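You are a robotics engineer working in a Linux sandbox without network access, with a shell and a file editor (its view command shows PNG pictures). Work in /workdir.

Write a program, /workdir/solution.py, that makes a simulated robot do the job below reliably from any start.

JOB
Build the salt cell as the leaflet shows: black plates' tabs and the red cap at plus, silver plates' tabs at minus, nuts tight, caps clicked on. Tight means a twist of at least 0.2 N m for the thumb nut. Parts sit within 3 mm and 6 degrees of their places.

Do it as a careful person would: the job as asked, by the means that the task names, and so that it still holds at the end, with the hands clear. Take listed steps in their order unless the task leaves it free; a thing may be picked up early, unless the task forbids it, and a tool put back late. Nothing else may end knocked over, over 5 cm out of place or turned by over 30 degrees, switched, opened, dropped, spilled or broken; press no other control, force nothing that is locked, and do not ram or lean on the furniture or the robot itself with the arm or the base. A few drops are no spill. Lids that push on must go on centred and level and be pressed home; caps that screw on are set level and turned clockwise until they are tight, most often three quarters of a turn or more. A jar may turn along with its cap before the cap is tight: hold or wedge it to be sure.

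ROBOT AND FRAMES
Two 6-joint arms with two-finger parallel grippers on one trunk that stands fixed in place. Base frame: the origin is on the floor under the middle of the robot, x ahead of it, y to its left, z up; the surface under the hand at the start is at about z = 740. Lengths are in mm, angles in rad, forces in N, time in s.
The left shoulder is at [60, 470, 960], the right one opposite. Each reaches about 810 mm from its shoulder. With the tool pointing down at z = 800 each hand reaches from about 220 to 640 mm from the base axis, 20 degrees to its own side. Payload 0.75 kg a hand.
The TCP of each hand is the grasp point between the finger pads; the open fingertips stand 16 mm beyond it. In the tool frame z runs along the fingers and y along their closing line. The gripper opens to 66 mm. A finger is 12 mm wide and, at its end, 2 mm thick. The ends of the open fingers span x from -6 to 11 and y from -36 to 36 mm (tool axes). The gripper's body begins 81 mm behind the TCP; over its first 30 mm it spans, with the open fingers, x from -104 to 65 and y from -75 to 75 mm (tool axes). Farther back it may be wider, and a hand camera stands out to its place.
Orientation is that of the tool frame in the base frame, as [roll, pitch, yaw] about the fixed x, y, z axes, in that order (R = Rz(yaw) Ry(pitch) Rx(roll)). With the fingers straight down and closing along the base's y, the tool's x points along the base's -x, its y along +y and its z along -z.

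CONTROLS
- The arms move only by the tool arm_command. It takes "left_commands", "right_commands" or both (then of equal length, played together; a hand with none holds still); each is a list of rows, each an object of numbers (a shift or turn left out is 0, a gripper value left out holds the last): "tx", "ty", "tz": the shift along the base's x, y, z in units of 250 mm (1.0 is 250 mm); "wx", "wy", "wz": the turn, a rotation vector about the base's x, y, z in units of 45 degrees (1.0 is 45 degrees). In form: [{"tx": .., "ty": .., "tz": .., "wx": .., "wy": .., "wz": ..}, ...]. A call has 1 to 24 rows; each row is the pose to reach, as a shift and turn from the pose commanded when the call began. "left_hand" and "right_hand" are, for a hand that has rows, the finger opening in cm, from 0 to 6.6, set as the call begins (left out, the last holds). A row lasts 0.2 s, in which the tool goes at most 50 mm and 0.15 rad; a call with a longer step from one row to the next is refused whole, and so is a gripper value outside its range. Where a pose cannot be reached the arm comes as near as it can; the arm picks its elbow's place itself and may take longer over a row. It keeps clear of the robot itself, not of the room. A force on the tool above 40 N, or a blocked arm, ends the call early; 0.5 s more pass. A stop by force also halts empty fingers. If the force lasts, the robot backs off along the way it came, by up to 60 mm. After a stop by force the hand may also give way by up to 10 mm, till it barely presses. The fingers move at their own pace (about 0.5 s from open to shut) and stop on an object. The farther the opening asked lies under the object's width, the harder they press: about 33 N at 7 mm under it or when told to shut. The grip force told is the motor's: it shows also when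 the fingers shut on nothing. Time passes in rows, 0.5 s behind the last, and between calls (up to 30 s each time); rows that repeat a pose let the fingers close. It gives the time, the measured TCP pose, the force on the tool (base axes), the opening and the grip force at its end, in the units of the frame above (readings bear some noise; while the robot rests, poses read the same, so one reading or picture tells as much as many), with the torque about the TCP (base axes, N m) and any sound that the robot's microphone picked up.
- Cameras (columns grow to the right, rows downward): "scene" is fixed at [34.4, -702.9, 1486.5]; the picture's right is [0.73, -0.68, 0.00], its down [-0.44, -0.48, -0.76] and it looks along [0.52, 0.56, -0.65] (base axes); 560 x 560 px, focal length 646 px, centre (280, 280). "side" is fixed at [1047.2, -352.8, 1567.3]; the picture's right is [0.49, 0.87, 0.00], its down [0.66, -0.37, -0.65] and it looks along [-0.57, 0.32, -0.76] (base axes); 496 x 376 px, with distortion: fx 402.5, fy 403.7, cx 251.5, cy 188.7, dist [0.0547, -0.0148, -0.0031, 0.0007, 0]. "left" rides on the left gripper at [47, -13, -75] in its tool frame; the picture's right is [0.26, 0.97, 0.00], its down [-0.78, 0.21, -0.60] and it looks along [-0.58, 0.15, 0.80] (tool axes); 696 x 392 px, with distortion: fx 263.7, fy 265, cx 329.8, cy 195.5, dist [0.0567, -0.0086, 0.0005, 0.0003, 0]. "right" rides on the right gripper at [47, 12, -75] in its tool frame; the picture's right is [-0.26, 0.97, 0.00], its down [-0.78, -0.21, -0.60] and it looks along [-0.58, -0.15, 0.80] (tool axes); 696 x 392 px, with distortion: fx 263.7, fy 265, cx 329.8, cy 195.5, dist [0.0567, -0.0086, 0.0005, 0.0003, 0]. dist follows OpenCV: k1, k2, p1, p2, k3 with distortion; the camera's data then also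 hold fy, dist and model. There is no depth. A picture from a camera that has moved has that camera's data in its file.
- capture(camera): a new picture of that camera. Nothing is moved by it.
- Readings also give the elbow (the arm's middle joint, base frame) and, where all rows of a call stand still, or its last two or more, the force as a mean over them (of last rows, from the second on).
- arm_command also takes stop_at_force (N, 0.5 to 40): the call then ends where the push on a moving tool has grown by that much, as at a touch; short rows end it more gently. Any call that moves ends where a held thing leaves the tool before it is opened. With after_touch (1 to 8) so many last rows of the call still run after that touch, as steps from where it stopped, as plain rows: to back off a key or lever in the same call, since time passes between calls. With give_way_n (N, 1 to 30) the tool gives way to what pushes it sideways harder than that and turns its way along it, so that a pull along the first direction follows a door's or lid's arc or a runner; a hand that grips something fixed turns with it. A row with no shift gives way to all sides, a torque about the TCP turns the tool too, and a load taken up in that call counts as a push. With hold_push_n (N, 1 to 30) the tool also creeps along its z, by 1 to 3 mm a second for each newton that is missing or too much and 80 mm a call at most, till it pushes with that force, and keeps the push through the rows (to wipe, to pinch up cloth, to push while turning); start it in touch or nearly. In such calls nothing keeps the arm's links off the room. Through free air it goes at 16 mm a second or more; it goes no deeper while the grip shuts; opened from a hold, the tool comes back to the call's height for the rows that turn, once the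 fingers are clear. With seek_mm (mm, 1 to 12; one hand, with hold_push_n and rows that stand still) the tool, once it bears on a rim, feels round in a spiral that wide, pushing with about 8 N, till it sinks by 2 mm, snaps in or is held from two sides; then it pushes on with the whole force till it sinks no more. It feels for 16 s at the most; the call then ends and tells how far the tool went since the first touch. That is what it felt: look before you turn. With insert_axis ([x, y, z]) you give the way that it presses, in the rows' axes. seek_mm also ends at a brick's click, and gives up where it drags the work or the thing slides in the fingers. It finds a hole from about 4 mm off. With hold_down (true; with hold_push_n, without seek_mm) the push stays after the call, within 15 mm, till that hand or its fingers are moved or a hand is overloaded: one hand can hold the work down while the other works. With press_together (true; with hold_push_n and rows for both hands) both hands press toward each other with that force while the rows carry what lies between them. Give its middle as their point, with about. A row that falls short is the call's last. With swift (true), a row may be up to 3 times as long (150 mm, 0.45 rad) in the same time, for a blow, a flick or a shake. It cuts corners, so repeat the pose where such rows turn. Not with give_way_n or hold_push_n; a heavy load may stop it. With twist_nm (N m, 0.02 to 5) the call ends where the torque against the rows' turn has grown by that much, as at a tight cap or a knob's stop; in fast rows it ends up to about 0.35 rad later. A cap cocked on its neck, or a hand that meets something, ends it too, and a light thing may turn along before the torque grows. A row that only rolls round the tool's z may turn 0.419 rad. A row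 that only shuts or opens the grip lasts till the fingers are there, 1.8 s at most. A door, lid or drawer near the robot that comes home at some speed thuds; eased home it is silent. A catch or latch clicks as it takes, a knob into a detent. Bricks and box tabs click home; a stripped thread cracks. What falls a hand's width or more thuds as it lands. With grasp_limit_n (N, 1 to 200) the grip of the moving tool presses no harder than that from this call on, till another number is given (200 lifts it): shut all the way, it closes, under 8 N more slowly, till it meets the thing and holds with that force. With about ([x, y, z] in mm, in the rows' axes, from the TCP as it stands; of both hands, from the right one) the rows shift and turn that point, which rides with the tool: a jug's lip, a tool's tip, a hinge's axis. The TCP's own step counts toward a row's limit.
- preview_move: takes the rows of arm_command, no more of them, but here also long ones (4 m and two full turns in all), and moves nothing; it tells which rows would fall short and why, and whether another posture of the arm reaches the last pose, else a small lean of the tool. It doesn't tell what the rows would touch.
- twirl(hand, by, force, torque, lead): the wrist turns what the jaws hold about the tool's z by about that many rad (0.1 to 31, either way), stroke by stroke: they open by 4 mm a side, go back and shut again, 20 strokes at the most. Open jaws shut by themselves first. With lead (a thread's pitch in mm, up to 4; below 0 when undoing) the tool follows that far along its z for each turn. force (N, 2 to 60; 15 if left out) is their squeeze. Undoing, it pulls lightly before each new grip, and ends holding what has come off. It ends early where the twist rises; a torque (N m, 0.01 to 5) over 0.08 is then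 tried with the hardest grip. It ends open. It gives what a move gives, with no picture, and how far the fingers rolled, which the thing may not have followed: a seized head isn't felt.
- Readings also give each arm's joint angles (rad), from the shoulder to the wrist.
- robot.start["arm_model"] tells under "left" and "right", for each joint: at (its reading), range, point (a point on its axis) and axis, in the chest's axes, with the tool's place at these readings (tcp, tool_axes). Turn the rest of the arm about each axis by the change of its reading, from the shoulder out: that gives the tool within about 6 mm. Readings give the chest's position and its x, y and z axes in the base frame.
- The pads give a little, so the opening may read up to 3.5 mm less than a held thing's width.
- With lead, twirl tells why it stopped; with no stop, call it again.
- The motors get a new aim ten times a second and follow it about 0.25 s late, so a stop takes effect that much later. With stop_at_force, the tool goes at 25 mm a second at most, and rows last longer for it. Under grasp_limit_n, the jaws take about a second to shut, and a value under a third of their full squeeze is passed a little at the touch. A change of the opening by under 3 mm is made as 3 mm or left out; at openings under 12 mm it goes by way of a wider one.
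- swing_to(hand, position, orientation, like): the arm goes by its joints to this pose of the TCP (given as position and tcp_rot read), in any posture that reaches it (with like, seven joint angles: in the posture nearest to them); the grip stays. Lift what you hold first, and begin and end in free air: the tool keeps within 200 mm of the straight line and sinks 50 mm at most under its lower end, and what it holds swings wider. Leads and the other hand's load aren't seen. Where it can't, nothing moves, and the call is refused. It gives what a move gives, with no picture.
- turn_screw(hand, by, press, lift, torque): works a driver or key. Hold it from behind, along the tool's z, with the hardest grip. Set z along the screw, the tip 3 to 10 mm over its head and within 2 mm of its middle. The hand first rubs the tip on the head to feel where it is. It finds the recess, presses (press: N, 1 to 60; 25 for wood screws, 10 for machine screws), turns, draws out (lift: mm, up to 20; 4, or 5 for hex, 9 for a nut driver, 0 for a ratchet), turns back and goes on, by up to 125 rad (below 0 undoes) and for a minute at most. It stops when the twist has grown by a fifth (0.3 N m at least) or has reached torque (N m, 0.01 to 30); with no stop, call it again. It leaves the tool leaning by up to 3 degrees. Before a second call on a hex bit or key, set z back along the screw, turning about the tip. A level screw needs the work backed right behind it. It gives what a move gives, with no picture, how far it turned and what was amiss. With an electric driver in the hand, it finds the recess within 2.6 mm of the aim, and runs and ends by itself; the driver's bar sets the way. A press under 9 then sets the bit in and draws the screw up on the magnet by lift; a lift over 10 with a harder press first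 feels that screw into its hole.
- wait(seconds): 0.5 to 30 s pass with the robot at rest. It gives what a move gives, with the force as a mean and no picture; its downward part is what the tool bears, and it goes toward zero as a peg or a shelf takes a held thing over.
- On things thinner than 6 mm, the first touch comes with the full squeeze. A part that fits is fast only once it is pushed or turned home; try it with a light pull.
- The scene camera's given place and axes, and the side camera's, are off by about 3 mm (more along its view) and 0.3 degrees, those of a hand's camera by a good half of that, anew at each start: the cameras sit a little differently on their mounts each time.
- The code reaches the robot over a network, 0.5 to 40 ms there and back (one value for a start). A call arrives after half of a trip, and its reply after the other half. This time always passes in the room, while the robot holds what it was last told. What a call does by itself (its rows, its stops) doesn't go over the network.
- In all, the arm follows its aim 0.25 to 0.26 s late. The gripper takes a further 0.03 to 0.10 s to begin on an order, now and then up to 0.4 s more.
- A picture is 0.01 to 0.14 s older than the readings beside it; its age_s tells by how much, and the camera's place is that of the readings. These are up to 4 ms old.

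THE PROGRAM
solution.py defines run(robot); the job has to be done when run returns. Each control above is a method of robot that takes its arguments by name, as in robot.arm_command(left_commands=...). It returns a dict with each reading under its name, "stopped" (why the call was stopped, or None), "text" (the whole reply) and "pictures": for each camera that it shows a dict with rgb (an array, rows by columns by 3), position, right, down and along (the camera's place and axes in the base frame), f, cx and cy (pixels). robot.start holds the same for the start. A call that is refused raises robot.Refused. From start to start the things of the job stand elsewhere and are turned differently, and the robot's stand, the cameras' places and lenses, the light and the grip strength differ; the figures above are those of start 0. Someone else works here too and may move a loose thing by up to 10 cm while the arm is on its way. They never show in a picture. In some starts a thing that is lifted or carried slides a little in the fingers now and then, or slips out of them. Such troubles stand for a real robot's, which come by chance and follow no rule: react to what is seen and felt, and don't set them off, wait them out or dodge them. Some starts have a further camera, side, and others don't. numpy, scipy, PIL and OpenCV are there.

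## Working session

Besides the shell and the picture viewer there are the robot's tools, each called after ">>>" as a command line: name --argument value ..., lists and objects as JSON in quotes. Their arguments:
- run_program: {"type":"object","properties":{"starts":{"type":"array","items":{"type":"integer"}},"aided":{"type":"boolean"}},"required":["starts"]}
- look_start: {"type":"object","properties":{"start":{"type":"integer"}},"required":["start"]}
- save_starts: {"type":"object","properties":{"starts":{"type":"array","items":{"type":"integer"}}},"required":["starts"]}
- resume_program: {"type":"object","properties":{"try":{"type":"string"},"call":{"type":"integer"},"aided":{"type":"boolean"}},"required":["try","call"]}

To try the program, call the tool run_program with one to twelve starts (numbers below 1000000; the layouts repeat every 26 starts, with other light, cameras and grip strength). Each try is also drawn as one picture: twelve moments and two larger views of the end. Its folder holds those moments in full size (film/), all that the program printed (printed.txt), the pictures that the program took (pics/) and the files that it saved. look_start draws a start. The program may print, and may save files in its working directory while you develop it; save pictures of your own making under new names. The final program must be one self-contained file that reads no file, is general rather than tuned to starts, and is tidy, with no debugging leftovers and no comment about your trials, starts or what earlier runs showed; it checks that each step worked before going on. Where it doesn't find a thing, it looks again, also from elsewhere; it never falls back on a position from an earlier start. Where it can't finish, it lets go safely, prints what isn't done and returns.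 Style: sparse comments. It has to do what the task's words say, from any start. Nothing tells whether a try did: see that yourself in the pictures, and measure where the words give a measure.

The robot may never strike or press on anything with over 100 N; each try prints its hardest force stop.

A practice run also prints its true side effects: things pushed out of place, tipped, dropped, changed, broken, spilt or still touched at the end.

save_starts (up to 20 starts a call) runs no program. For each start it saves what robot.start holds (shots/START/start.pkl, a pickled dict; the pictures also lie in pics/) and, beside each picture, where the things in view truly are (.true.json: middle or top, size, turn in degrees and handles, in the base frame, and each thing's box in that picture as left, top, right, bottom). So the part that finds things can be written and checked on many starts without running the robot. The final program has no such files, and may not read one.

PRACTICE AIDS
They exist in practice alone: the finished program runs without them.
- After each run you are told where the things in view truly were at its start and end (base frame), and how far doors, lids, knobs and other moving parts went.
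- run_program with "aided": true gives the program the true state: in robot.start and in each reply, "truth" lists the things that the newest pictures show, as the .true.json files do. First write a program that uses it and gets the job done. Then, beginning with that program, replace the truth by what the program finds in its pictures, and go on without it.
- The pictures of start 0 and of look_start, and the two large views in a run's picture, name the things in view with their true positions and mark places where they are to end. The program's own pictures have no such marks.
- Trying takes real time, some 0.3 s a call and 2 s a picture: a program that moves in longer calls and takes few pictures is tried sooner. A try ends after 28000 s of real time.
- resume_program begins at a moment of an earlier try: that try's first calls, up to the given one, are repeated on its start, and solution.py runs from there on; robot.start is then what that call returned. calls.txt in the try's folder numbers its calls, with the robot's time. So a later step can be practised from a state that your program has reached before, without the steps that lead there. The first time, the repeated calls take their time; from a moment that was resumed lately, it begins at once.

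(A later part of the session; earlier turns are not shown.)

```bash
cd /workdir/dev; wc -l src/*.py; cat mk.sh; cat xh2.py xf.py; cat src/a_geo.py
```

```text
   94 src/a_geo.py
  180 src/b_shape.py
  220 src/c_view.py
  119 src/d_world.py
  208 src/e_arm.py
  173 src/e_arm2.py
  241 src/f_find.py
  132 src/g_plan.py
  234 src/h_task.py
  240 src/i_build.py
 1841 total
#!/bin/sh
cd /workdir/dev; cat src/*.py devlib.py devrun.py "$@" > /workdir/solution.py; python -m py_compile /workdir/solution.py

def near(w,kind,xy): return min((t for t in w.things if t.kind==kind),key=lambda t:norm(t.place[:2]-xy))
def pinch(R,height,clear=0.3):
    up=R.T@UP;tips=np.array([[-1.7,0,16.4],[8.5,0,16.4]]);low=tips[np.argmin(tips@up)]
    return low+up*(height-clear)
def F(a): return np.array(a.reply[a.side+'_contact_force'])
def servo(a,goal,tol=.6,n=6,tag='',look=True):
    for i in range(n):
        if look: v=a.look()
        G=goal();e=twist_between(a.pose,G);print('  ',tag,i,tw(e),F(a))
        if norm(e[:2])<tol and abs(e[2])<2: break
        a.follow([a.solve(G)])
    return v if look else None
def truth_of(rb,name,xy):
    ts=[t for t in rb.truth or [] if name in t['name']]
    if ts: t=min(ts,key=lambda t:norm(np.array(t['centre'][:2])-xy));return {k:t[k] for k in t if k not in('box','name','size')}
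def FORCE(a): return F(a)
def TRUTH(b,t):
    x=truth_of(b.robot,'nut',t.place[:2]);return x and x['yaw']
_run=run
def run(robot):
    global LOG
    rb=Spy(robot);out=open('log.txt','w');B=[];t0=time.time()
    def LOG(*a):
        print('%4d %4.0f p%d'%(rb.n,getattr(rb,'last',{'t':0})['t'],NPIC[0]),*a,file=out,flush=True)
        if a[0]=='TROUBLE': print(rb.n,*a)
    ob=World.observe;cp=Arm.capture;last=[None]
    def capture(h):
        if last[0]: snap(*last[0],'v',1)
        v=cp(h);last[0]=(v,h.world);return v
    def observe(w,c,v,*a):
        r=ob(w,c,v,*a);last[0]=None
        if getattr(v,'done',0): NPIC[0]-=1
        v.done=1;snap(v,w,'v',1);return r
    World.observe=observe;Arm.capture=capture
    pk=Fitter.pick
    def pick(b,leg):
        P=leg.part.pose@leg.turn@inv(leg.seat)
        LOG('PICK',leg.hand.side,leg.part.kind,leg.part.place.round(),'->',leg.berth[:3,3].round(),'cost %.1f tilt %.0f %s'%(leg.cost,np.arccos(-P[2,2])/DEG,'top' if P[2,0]>.01 else 'under'))
        pk(b,leg);LOG('held',leg.hand.opening,tw(twist_between(leg.seat,leg.part.seat)))
    Fitter.pick=pick
    sv=Scout.survey
    def survey(b):
        sv(b);B.append(b);keep('cal',b.world);LOG('survey',b.world.cell.place,[k for k in PARTS if b.missing(k)])
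    Scout.survey=survey
    ps=Fitter.recover
    def recover(b,t): keep('tr%d'%rb.n,b.world);ps(b,t)
    Fitter.recover=recover
    global DETECT
    def DETECT(kind,score,share,pose,odd=0):
        if share>.6: LOG('det',kind,'%.2f %.2f'%(score,share),pose[:3,3].round())
    _run(rb)
    print('real %.0f cpu %.0f pics %d'%(time.time()-t0,time.process_time(),NPIC[0]))
"""Builds the salt cell with two soft arms, guided by model fits in the hand cameras' pictures.

Lengths are in mm, poses are 4x4 matrices in the base frame, twists are (shift, turn).
"""
from collections import namedtuple
from contextlib import suppress
from functools import cache
from itertools import product

import cv2
import numpy as np
from numpy.linalg import inv, norm
from scipy.spatial.transform import Rotation

TABLE = 740.0
DEG = np.pi / 180
UP = np.array([0.0, 0.0, 1.0])
TWIST_SCALE = np.array([1, 1, 1, 100, 100, 100])  # weighs a turn by what it does 100 mm away


class Trouble(Exception):
    """A step that did not work out."""


class Lost(Trouble):
    """A part is not where it was thought to be."""

    def __init__(self, part, how):
        super().__init__(f'the {part.kind} {how}')
        self.part = part


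# ---------------------------------------------------------------- geometry

def rot_x(a):
    c, s = np.cos(a), np.sin(a)
    return np.array([[1, 0, 0], [0, c, -s], [0, s, c]])


def rot_y(a):
    c, s = np.cos(a), np.sin(a)
    return np.array([[c, 0, s], [0, 1, 0], [-s, 0, c]])


def rot_z(a):
    c, s = np.cos(a), np.sin(a)
    return np.array([[c, -s, 0], [s, c, 0], [0, 0, 1]])


def rot_of(vector):
    return cv2.Rodrigues(np.array(vector, float))[0]


def vector_of(R):
    return Rotation.from_matrix(R).as_rotvec()


def frame(p=(0, 0, 0), R=np.eye(3)):
    T = np.eye(4)
    T[:3, :3], T[:3, 3] = R, p
    return T


def carry(T, points):
    return np.asarray(points, float) @ T[:3, :3].T + T[:3, 3]


def shifted(T, by):
    return frame(T[:3, 3] + by, T[:3, :3])


def twisted(T, twist):
    return frame(T[:3, 3] + twist[:3], rot_of(twist[3:]) @ T[:3, :3])


def twist_between(A, B):
    return np.r_[B[:3, 3] - A[:3, 3], vector_of(B[:3, :3] @ A[:3, :3].T)]


def heading(v):
    return np.arctan2(v[1], v[0])


def wrapped(a, period=2 * np.pi):
    return (a + period / 2) % period - period / 2


def unit(v):
    return v / (norm(v, axis=-1, keepdims=True) + 1e-12)


def spread(shift, turn):
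    """Covariance of a twist from standard deviations in mm and degrees."""
    return np.diag(np.r_[np.ones(3) * shift, np.ones(3) * turn * DEG] ** 2 + 1e-12)
```

```bash
cd /workdir/dev; cat src/b_shape.py src/c_view.py
```

```text
# ---------------------------------------------------------------- shapes

# Red minus green, blue minus green and log brightness, relative to the table's colour; then their spreads.
COLOURS = {
    'wood': (0.22, -0.24, -0.15, 0.09, 0.10, 0.40),
    'teal': (-0.50, 0.17, -0.35, 0.18, 0.10, 0.50),
    'white': (-0.04, 0.06, 0.05, 0.05, 0.07, 0.45),
    'rod': (-0.03, 0.05, 0.10, 0.08, 0.08, 0.30),
    'brass': (0.12, -0.52, -0.35, 0.16, 0.22, 0.50),
    'black': (-0.04, 0.11, -0.90, 0.10, 0.12, 0.40),
    'silver': (-0.08, 0.14, 0.05, 0.04, 0.05, 0.30),
    'blue': (-0.41, 0.53, -0.05, 0.16, 0.18, 0.45),
    'yellow': (0.14, -0.58, -0.05, 0.10, 0.22, 0.40),
    'red': (0.85, 0.02, -0.45, 0.30, 0.12, 0.45),
    'jet': (-0.04, 0.09, -1.30, 0.09, 0.09, 0.30),
}
MATERIALS = list(COLOURS)
PALETTE = np.array([COLOURS[m] for m in MATERIALS])


class Solid:
    """An upright box or cylinder, with upright holes (x, y, radius). Only `edges` are looked for."""

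    def __init__(self, material, x, y, z, rounded=False, holes=(), edges='top side'):
        self.material = MATERIALS.index(material)
        self.lo, self.hi = np.array([x, y, z], float).T
        self.rounded, self.holes, self.edges = rounded, holes, edges
        self.middle = (self.lo + self.hi) / 2
        self.radius = (self.hi[0] - self.lo[0]) / 2

    def hit(self, origin, rays):
        """Distance along each ray to this solid, infinite for a miss."""
        with np.errstate(divide='ignore', invalid='ignore'):
            a, b = (self.lo - origin) / rays, (self.hi - origin) / rays
            near, far = np.minimum(a, b), np.maximum(a, b)
            enter, leave = near.max(1), far.min(1)
            if self.rounded:
                first, last = self._circle(origin, rays, self.middle[:2], self.radius)
                enter, leave = np.maximum(near[:, 2], first), np.minimum(far[:, 2], last)
            for x, y, radius in self.holes:
                first, last = self._circle(origin, rays, (x, y), radius)
                enter = np.where((first < enter) & (enter < last), last, enter)
            return np.where((enter < leave) & (enter > 0), enter, np.inf)

    def distance(self, points):
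        """How far each point lies outside this solid; below zero inside it."""
        beyond = abs(points - self.middle) - (self.hi - self.middle)
        if self.rounded:
            beyond = np.stack([norm((points - self.middle)[..., :2], axis=-1) - self.radius, beyond[..., 2]], -1)
        return norm(np.maximum(beyond, 0), axis=-1) + np.minimum(beyond.max(-1), 0)

    @staticmethod
    def _circle(origin, rays, centre, radius):
        o, d = origin[:2] - centre, rays[:, :2]
        a, b = (d * d).sum(1), d @ o
        root = np.sqrt(b * b - a * (o @ o - radius ** 2))
        return (-b - root) / a, (-b + root) / a

    def outline(self, eye):
        """Rows of point, tangent and a direction that leads off the face, for the edges seen from `eye`."""
        rows = []

        def line(a, b, out):
            count = int(max(2, min(norm(b - a) / 2, 30)))
            for k in (np.arange(count) + 0.5) / count:
                rows.append(np.r_[a + (b - a) * (0.06 + 0.88 * k), unit(b - a), out])

        def circle(x, y, z, radius, sign, count, axial=0):
            for a in np.arange(count) * 2 * np.pi / count:
                c, s = np.cos(a), np.sin(a)
                rows.append([x + radius * c, y + radius * s, z, -s, c, 0, sign * c, sign * s, axial])

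        above = eye[2] > self.middle[2]
        z0, z1 = (self.lo[2], self.hi[2]) if above else (self.hi[2], self.lo[2])
        if 'top' in self.edges:
            for x, y, radius in self.holes:
                circle(x, y, z1, radius, -1, 20)
        if self.rounded:
            if 'top' in self.edges:
                circle(*self.middle[:2], z1, self.radius, 1, int(12 + 3 * self.radius))
            for name, z, axial in (('mouth', self.lo[2], -1), ('crown', self.hi[2], 1)):
                if name in self.edges:
                    circle(*self.middle[:2], z, self.radius, 1, int(12 + 3 * self.radius), axial)
            away = eye[:2] - self.middle[:2]
            if 'side' in self.edges and norm(away) > self.radius:
                for sign in (-1, 1):
                    out = rot_z(heading(away) + sign * np.arccos(self.radius / norm(away)))[:, 0]
                    foot = np.r_[self.middle[:2], 0] + out * self.radius
                    line(foot + z0 * UP, foot + z1 * UP, out)
        else:
            corners = np.array([[x, y, 0] for x, y in zip(
                (self.lo[0], self.hi[0], self.hi[0], self.lo[0]), (self.lo[1], self.lo[1], self.hi[1], self.hi[1]))])
            for a, b in zip(corners, np.roll(corners, -1, 0)):
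                out = np.cross(unit(b - a), UP)
                facing = out @ (eye - a) > 0
                if 'top' in self.edges and not (facing and 'foot' in self.edges):
                    line(a + z1 * UP, b + z1 * UP, out)
                elif facing and 'foot' in self.edges:
                    line(a + z0 * UP, b + z0 * UP, np.sign(z0 - z1) * UP)
        return np.array(rows, float).reshape(-1, 9)


def box(material, x, y, z, **more):
    return Solid(material, x, y, z, **more)


def cylinder(material, x, y, radius, z, **more):
    return Solid(material, (x - radius, x + radius), (y - radius, y + radius), z, rounded=True, **more)


def plate(material, side):
    return [box(material, (-24.9, 24.9), (-65, 64.9), (0, 2), holes=[(0, -40, 3.7), (0, 40, 3.7)], edges='top foot'),
            box(material, sorted((side * 11.2, side * 24.9)), (60, 86.8), (0, 2), edges='top foot')]


def cap(material):
    return [cylinder(material, 0, 0, CAP_RADIUS, (0, 16.2), edges='side mouth'),
            cylinder(material, 0, 0, 7.5, (16.2, 17.5), edges='side'),
            cylinder(material, 0, 0, 6.5, (17.5, 18.8), edges='side'),
            cylinder(material, 0, 0, 5.4, (18.8, CAP_LENGTH), edges='side crown')]


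# Each frame stands on the thing's underside. The cell's y leads from between the rods to its head, its x to plus.
SIDES = (-1, 1)
ROD_Y, ROD_TOP, BOSS_TOP = 40, 90, 28
POST_X, POST_Y, POST_TOP, HEAD_TOP = 21, 121, 71, 58
CAP_RADIUS, CAP_LENGTH = 8, 20.1
RACK_TOP, RACK_PITCH = 14, 80
SHAPES = {
    'jig': [box('wood', (-59.9, 59.9), (-94.5, 159.8), (0, 8), edges='top foot'),
            box('wood', (-11, 11), (-116.4, 181.7), (0, 8), edges='top foot'),
            box('wood', (-20, 20), (-79, -71), (8, 18), edges=''),
            *[box('wood', sorted((s * 25, s * 33)), (-67, -37), (8, 18), edges='') for s in SIDES],
            *[box('wood', sorted((s * 40, s * 48)), (96, 128), (8, 18), edges='') for s in SIDES]],
    'cell': [box('teal', (-23.9, 23.9), (-70, 95), (8, 19.2), edges='top foot'),
             box('teal', (-38.9, 38.9), (91.4, 133.2), (8, HEAD_TOP), edges='top'),
             *[box('white', sorted((s * 12.8, s * 29.2)), (93.6, 110), (HEAD_TOP, HEAD_TOP + 0.1)) for s in SIDES],
             *[cylinder('brass', s * POST_X, POST_Y, 2.9, (HEAD_TOP, POST_TOP)) for s in SIDES],
             *[cylinder('teal', 0, s * ROD_Y, 9, (19.2, BOSS_TOP), edges='') for s in SIDES],
             *[cylinder('rod', 0, s * ROD_Y, 3.05, (BOSS_TOP, ROD_TOP - 0.8)) for s in SIDES]],
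    'black plate': plate('black', 1),
    'silver plate': plate('silver', -1),
    'bar': [box('blue', (-14, 14), (-60, 60), (0, 8), holes=[(0, -40, 3.6), (0, 40, 3.6)], edges='top foot')],
    'ring': [cylinder('white', 0, 0, 9.0, (0, 8), holes=[(0, 0, 3.5)], edges='top')],
    'nut': [cylinder('yellow', 0, 0, 13, (0, 15), holes=[(0, 0, 3.1)], edges='top')],
    'red cap': cap('red'),
    'black cap': cap('jet'),
    'site': [box('wood', (-42, 42), (-200, 95), (-1, 1), edges='')],
    'rack': [box('wood', (-117, 117), (-56, 56), (0, 5), edges=''),
             *[box('wood', (-117, 117), sorted((s * 48, s * 56)), (0, RACK_TOP - 0.1), edges='') for s in SIDES]],
}

# How many there are, the width between the pads, the opening to come down with, the pinched spot, that spot's height over
# the fingertips, how freely it turns in the grip about its own axes, and the turn (degrees) that leaves it the same.
Part = namedtuple('Part', 'count width opening spot bite play symmetry')
PARTS = {
    'black plate': Part(3, 50, 66, (0, -33, 1), 4.3, (1, 0.5, 0.5), 360),
    'silver plate': Part(2, 50, 66, (0, -33, 1), 4.3, (1, 0.5, 0.5), 360),
    'bar': Part(1, 28, 46, (0, -33, 4), 4.0, (1, 0.5, 0.5), 180),
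    'ring': Part(8, 17, 34, (0, 0, 4), 3.7, (0.3, 0.1, 0), 12),
    'nut': Part(2, 24, 42, (0, 0, 9), 5.5, (0.3, 0.1, 0), 12),
    'red cap': Part(1, 16, 34, (0, 0, 11), 5.5, (1, 0.3, 0), 12),
    'black cap': Part(1, 16, 34, (0, 0, 11), 5.5, (1, 0.3, 0), 12),
}


def resting(kind, x, y, yaw, level):
    if 'cap' in kind:
        R = rot_z(yaw) @ rot_x(-np.pi / 2)
        return frame(np.array([x, y, level + CAP_RADIUS]) - R[:, 2] * CAP_LENGTH / 2, R)
    return frame((x, y, level), rot_z(yaw))


def lying(kind, shift, turn):
    """The doubt, in its own axes, about a thing that rests on a level face."""
    if 'cap' in kind:
        return spread([shift, 0.1, shift], [0.1, turn, 0])
    return spread([shift, shift, 0.1], [0.05, 0.05, turn * (kind not in ('ring', 'nut'))])


# ---------------------------------------------------------------- pictures

# One finger in the tool frame, y counted outward from its pad: the tip, the waist and the knuckle.
FINGER_TIP = np.array([[-2.3, 0.2, 16], [7.9, 0.2, 16], [7.5, 2.1, 16], [-2.3, 2.1, 16]])
FINGER_WAIST = np.array([[-17.8, 4.3, -30], [17.2, 4.3, -30], [17.2, 21.2, -30], [-17.8, 21.2, -30]])
FINGER_KNUCKLE = np.array([[17, 2, -30], [20, 22, -32], [25, 42, -48], [29, 2, -48], [29, 42, -62],
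                           [-26, 4, -62], [-26, 42, -62], [-18, 4, -30]])
RIMMED = [MATERIALS.index('white'), MATERIALS.index('yellow')]  # these show a rim even against their own flank


def colour_features(rgb):
    light = rgb.mean(-1) + 0.15
    return np.stack([(rgb[..., 0] - rgb[..., 1]) / light, (rgb[..., 2] - rgb[..., 1]) / light,
                     np.log(np.maximum(light, 0.05) / 1.15)], -1)


def strangeness(features, material):
    """How many spreads a colour lies from a material's."""
    row = PALETTE[MATERIALS.index(material) if isinstance(material, str) else material]
    return norm((features - row[..., :3]) / row[..., 3:], axis=-1)


class View:
    """A picture taken from the pose `camera`. A hand's view also has the camera's mount and the opening."""

    def __init__(self, picture, camera, mount=None, opening=None):
        self.rgb = np.asarray(picture['rgb'], np.float32)
        self.focal = np.array([picture['f'], picture.get('fy', picture['f'])], float)
        self.centre = np.array([picture['cx'], picture['cy']], float)
        self.lens = np.array(picture.get('dist', np.zeros(5)), float)
        self.camera = camera
        self.image = None
        self.free = np.zeros(self.rgb.shape[:2], np.uint8)
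        self.free[3:-3, 3:-3] = 1
        if mount is not None:
            self.mask_fingers(mount, opening)

    def pixels(self, points, camera=None):
        p = carry(inv(self.camera if camera is None else camera), points)
        x, y = np.moveaxis(np.clip(p[..., :2] / np.maximum(p[..., 2:], 1), -1.9, 1.9), -1, 0)
        k1, k2, p1, p2, k3 = self.lens
        r2 = x * x + y * y
        scale = 1 + r2 * (k1 + r2 * (k2 + r2 * k3))
        bent = [x * scale + 2 * p1 * x * y + p2 * (r2 + 2 * x * x), y * scale + p1 * (r2 + 2 * y * y) + 2 * p2 * x * y]
        return np.where(p[..., 2:] > 5, np.stack(bent, -1) * self.focal + self.centre, -99)

    def rays(self, pixels):
        flat = (np.asarray(pixels, float).reshape(-1, 1, 2) - self.centre) / self.focal
        flat = cv2.undistortPoints(flat, np.eye(3), self.lens)[:, 0]
        return unit(np.c_[flat, np.ones(len(flat))] @ self.camera[:3, :3].T)

    def ground(self, pixels, z):
        rays, eye = self.rays(pixels), self.camera[:3, 3]
        return eye + rays * ((z - eye[2]) / np.minimum(rays[:, 2], -1e-3))[:, None]

    def mask_fingers(self, mount, opening):
        for side in SIDES:
            for part in (np.r_[FINGER_TIP, FINGER_WAIST], FINGER_KNUCKLE):
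                points = (part + [0, opening / 2, 0]) * [1, side, 1]
                p = carry(inv(mount), points)
                hull = cv2.convexHull((p[:, :2] / np.maximum(p[:, 2:], 4)).astype(np.float32))[:, 0]
                rim = np.concatenate([np.linspace(a, b, 30) for a, b in zip(hull, np.roll(hull, -1, 0))])
                rim = np.round(self.pixels(np.c_[rim, np.ones(len(rim))] * 50, np.eye(4))).astype(np.int32)
                cv2.fillPoly(self.free, [rim], 0)
                cv2.polylines(self.free, [rim], True, 0, 5)

    @staticmethod
    def sample(image, pixels, interpolation=cv2.INTER_LINEAR):
        flat = np.asarray(pixels, np.float32).reshape(-1, 2)
        grid = np.pad(flat, ((0, -len(flat) % 512 or 512), (0, 0))).reshape(-1, 512, 2)
        values = cv2.remap(image, grid[..., 0].copy(), grid[..., 1].copy(), interpolation)
        return values.reshape(-1, *image.shape[2:])[:len(flat)].reshape(np.shape(pixels)[:-1] + image.shape[2:])

    def visible(self, pixels):
        return self.sample(self.free, pixels, cv2.INTER_NEAREST) > 0

    def covers(self, points, camera=None):
        """Whether each point is in view and near enough for a small part to be told."""
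        camera = self.camera if camera is None else camera
        return self.visible(self.pixels(points, camera)) & (norm(points - camera[:3, 3], axis=-1) < 430)

    def oddness(self, points, material):
        """How many spreads the colour at a good third of these points lies from a material's."""
        pixels = self.pixels(points)
        odd = strangeness(colour_features(self.sample(self.image, pixels)), material)[self.visible(pixels)]
        return np.percentile(odd, 35) if len(odd) else np.inf

    def shows(self, solids, pose):
        spots = np.concatenate([np.linspace(solid.lo, solid.hi, 5) for solid in solids])
        return self.visible(self.pixels(carry(pose, spots))).any()

    def table_colour(self):
        x, y = np.meshgrid(np.arange(270, 720, 6.0), np.arange(-600, 450, 6.0))
        pixels = self.pixels(np.stack([x, y, np.full_like(x, TABLE)], -1).reshape(-1, 3))
        seen = self.sample(self.rgb, pixels[self.visible(pixels)])
        seen = seen[(np.ptp(seen, axis=1) < 0.3 * seen.mean(1)) & (seen.mean(1) > 70)]
        return np.percentile(seen, 60, axis=0) if len(seen) > 200 else None

    def balance(self, white):
        self.image = (self.rgb / white).astype(np.float32)

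    def cast(self, bodies, rays):
        """Distance and material of what each ray meets first. A body is a pair of solids and their pose."""
        depth, material = np.full(len(rays), np.inf), np.full(len(rays), -1)
        for solids, pose in bodies:
            origin, local = carry(inv(pose), self.camera[:3, 3]), rays @ pose[:3, :3]
            for solid in solids:
                distance = solid.hit(origin, local)
                nearer = distance < depth
                depth[nearer], material[nearer] = distance[nearer], solid.material
        return depth, material

    def model_edges(self, bodies, masked=True):
        """The bodies' edges that should show: point, pixel, outward normal, pixels per mm, material, body."""
        eye = self.camera[:3, 3]
        rows = [np.zeros((0, 11))]
        for index, (solids, pose) in enumerate(bodies):
            R = pose[:3, :3]
            for solid in solids:
                o = solid.outline(carry(inv(pose), eye))
                rows.append(np.c_[carry(pose, o[:, :3]), o[:, 3:6] @ R.T, o[:, 6:] @ R.T,
                                  np.tile([solid.material, index], (len(o), 1))])
        rows = np.concatenate(rows)
        rows = rows[self.visible(self.pixels(rows[:, :3])) | (not masked)]
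        points, tangents, outward = rows[:, :3], rows[:, 3:6], rows[:, 6:9]
        material, owner = rows[:, 9].astype(int), rows[:, 10].astype(int)
        pixels = self.pixels(points)
        slopes = np.stack([(self.pixels(points + step) - pixels) * 20 for step in np.eye(3) / 20], -1)
        normals = unit(np.einsum('nij,nj->ni', slopes, tangents))[:, ::-1] * [1, -1]
        gain = np.einsum('ni,nij->nj', normals, slopes)
        sign = np.sign((gain * outward).sum(1))[:, None]
        normals, gain = normals * sign, gain * sign
        keep = np.ones(len(rows), bool)
        if len(rows):
            distance = norm(points - eye, axis=1)
            depth, inside = self.cast(bodies, self.rays(pixels - 1.2 * normals))
            behind, outside = self.cast(bodies, self.rays(pixels + 1.2 * normals))
            keep = (inside == material) & (abs(depth - distance) < 4) & (behind > distance - 2.5)
            keep &= (outside != material) | np.isin(material, RIMMED) & (behind < distance + 6)
        return [a[keep] for a in (points, pixels, normals, gain, material, owner)]

    def picture_edges(self, pixels, normals, material, reach):
        """The three best steps in colour along each normal: their offsets in pixels and their weights."""
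        steps = np.arange(-int(reach.max()) - 2.5, int(reach.max()) + 2.6, 0.5)
        line = pixels[:, None] + steps[:, None] * normals[:, None]
        along = (normals[:, ::-1] * [1, -1])[:, None]
        rgb = sum(self.sample(self.image, line + k * along) for k in (-1, 0, 1)) / 3
        free = self.visible(line)
        change = rgb[:, 2:] - rgb[:, :-2]
        change = (change[:, 2:] + 2 * change[:, 1:-1] + change[:, :-2])[:, 2:-2] / 4
        grey = change.mean(-1, keepdims=True)
        size = norm(grey + 2 * (change - grey), axis=-1)
        before, at, after = size[:, :-2], size[:, 1:-1], size[:, 2:]
        offsets = steps[5:-5] + 0.25 * np.clip((after - before) / (2 * at - before - after + 1e-6), -1, 1)
        odd = strangeness(colour_features(rgb), material[:, None])
        inner, outer = odd[:, 1:-9], odd[:, 9:-1]
        weight = (at >= before) & (at > after) & (abs(offsets) < reach[:, None]) & free[:, 1:-9] & free[:, 9:-1]
        weight = weight * at ** 2 / (at ** 2 + 0.07 ** 2) / (1 + (inner / 3) ** 4) / (1 + np.exp(np.clip(2 * (inner - outer), -9, 9)))
        best = np.argsort(-weight, axis=1)[:, :3]
        return np.take_along_axis(offsets, best, 1), np.take_along_axis(weight, best, 1)

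    def fit(self, bodies, basis, guess=0):
        """Lays the bodies' edges on the picture's.

        basis[0] turns standard normal unknowns into the camera's twist, basis[1:] into the bodies'.
        Gives the unknowns, their covariance, and for each body its edges sought and found.
        """
        first = [self.camera] + [pose for _, pose in bodies]
        ones = np.eye(basis.shape[2])
        total, belief, information = np.zeros(len(ones)) + guess, ones, 0 * ones
        sought = found = np.zeros(len(bodies))
        for number in range(3):
            poses = [twisted(pose, twist) for pose, twist in zip(first, basis @ total)]
            self.camera = poses[0]
            points, pixels, normals, gain, material, owner = self.model_edges(
                [(solids, pose) for (solids, _), pose in zip(bodies, poses[1:])])
            if len(points) < 6:
                break
            J = -np.c_[gain, np.cross(points - poses[0][:3, 3], gain)] @ basis[0]
            for index in np.unique(owner):
                own = owner == index
                J[own] += np.c_[gain[own], np.cross(points[own] - poses[index + 1][:3, 3], gain[own])] @ basis[index + 1]
            scatter = np.sqrt(((J @ belief) * J).sum(1))
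            reach = np.clip(2.5 * scatter + 2, 3, 30)
            offsets, weights = self.picture_edges(pixels, normals, material, reach)
            step, information, agreed = agree(J, offsets, weights, total, belief, reach)
            total = total + step
            belief = inv(ones + information / (30 if number == 0 else 1))
            sought, found = np.bincount(owner, minlength=len(bodies)), np.bincount(owner, agreed, len(bodies))
        self.camera = first[0]
        return total, inv(ones + information), sought, found


def agree(J, offsets, weights, total, belief, reach):
    """The step that most edge candidates agree on, the information they give, and each edge's support."""
    def support(steps, width):
        miss = offsets - (steps @ J.T)[..., None]
        return weights * np.exp(-0.5 * (miss / width) ** 2)

    def cost(steps, width):
        return ((total + steps) ** 2).sum(-1) / 2 - np.log(support(steps, width).max(-1) + 0.15).sum(-1) / 3

    starts = np.zeros((1, len(total)))
    if np.percentile(reach, 90) > 6:
        draws = np.random.default_rng(0).standard_normal((300, len(total))) @ np.linalg.cholesky(belief).T
        starts = np.r_[starts, draws[np.argsort(cost(draws, np.maximum(reach / 6, 1)[:, None]))[:4]]]
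    results = []
    for step in starts:
        for width in np.geomspace(np.maximum(reach / 4, 1.0), 0.6, 9):
            share = support(step, width[:, None])
            share = share / (share.sum(1, keepdims=True) + 0.08)
            trust = (share * weights).sum(1) / (1.5 * width) ** 2
            target = (share * offsets).sum(1) / (share.sum(1) + 1e-9)
            information = J.T @ (J * trust[:, None])
            step = np.linalg.solve(np.eye(len(total)) + information, J.T @ (trust * target) - total)
        results.append((cost(step, 0.8), step, information))
    _, step, information = min(results, key=lambda r: r[0])
    return step, information, np.minimum(support(step, 1.0).max(1) * 2.5, 1)
```

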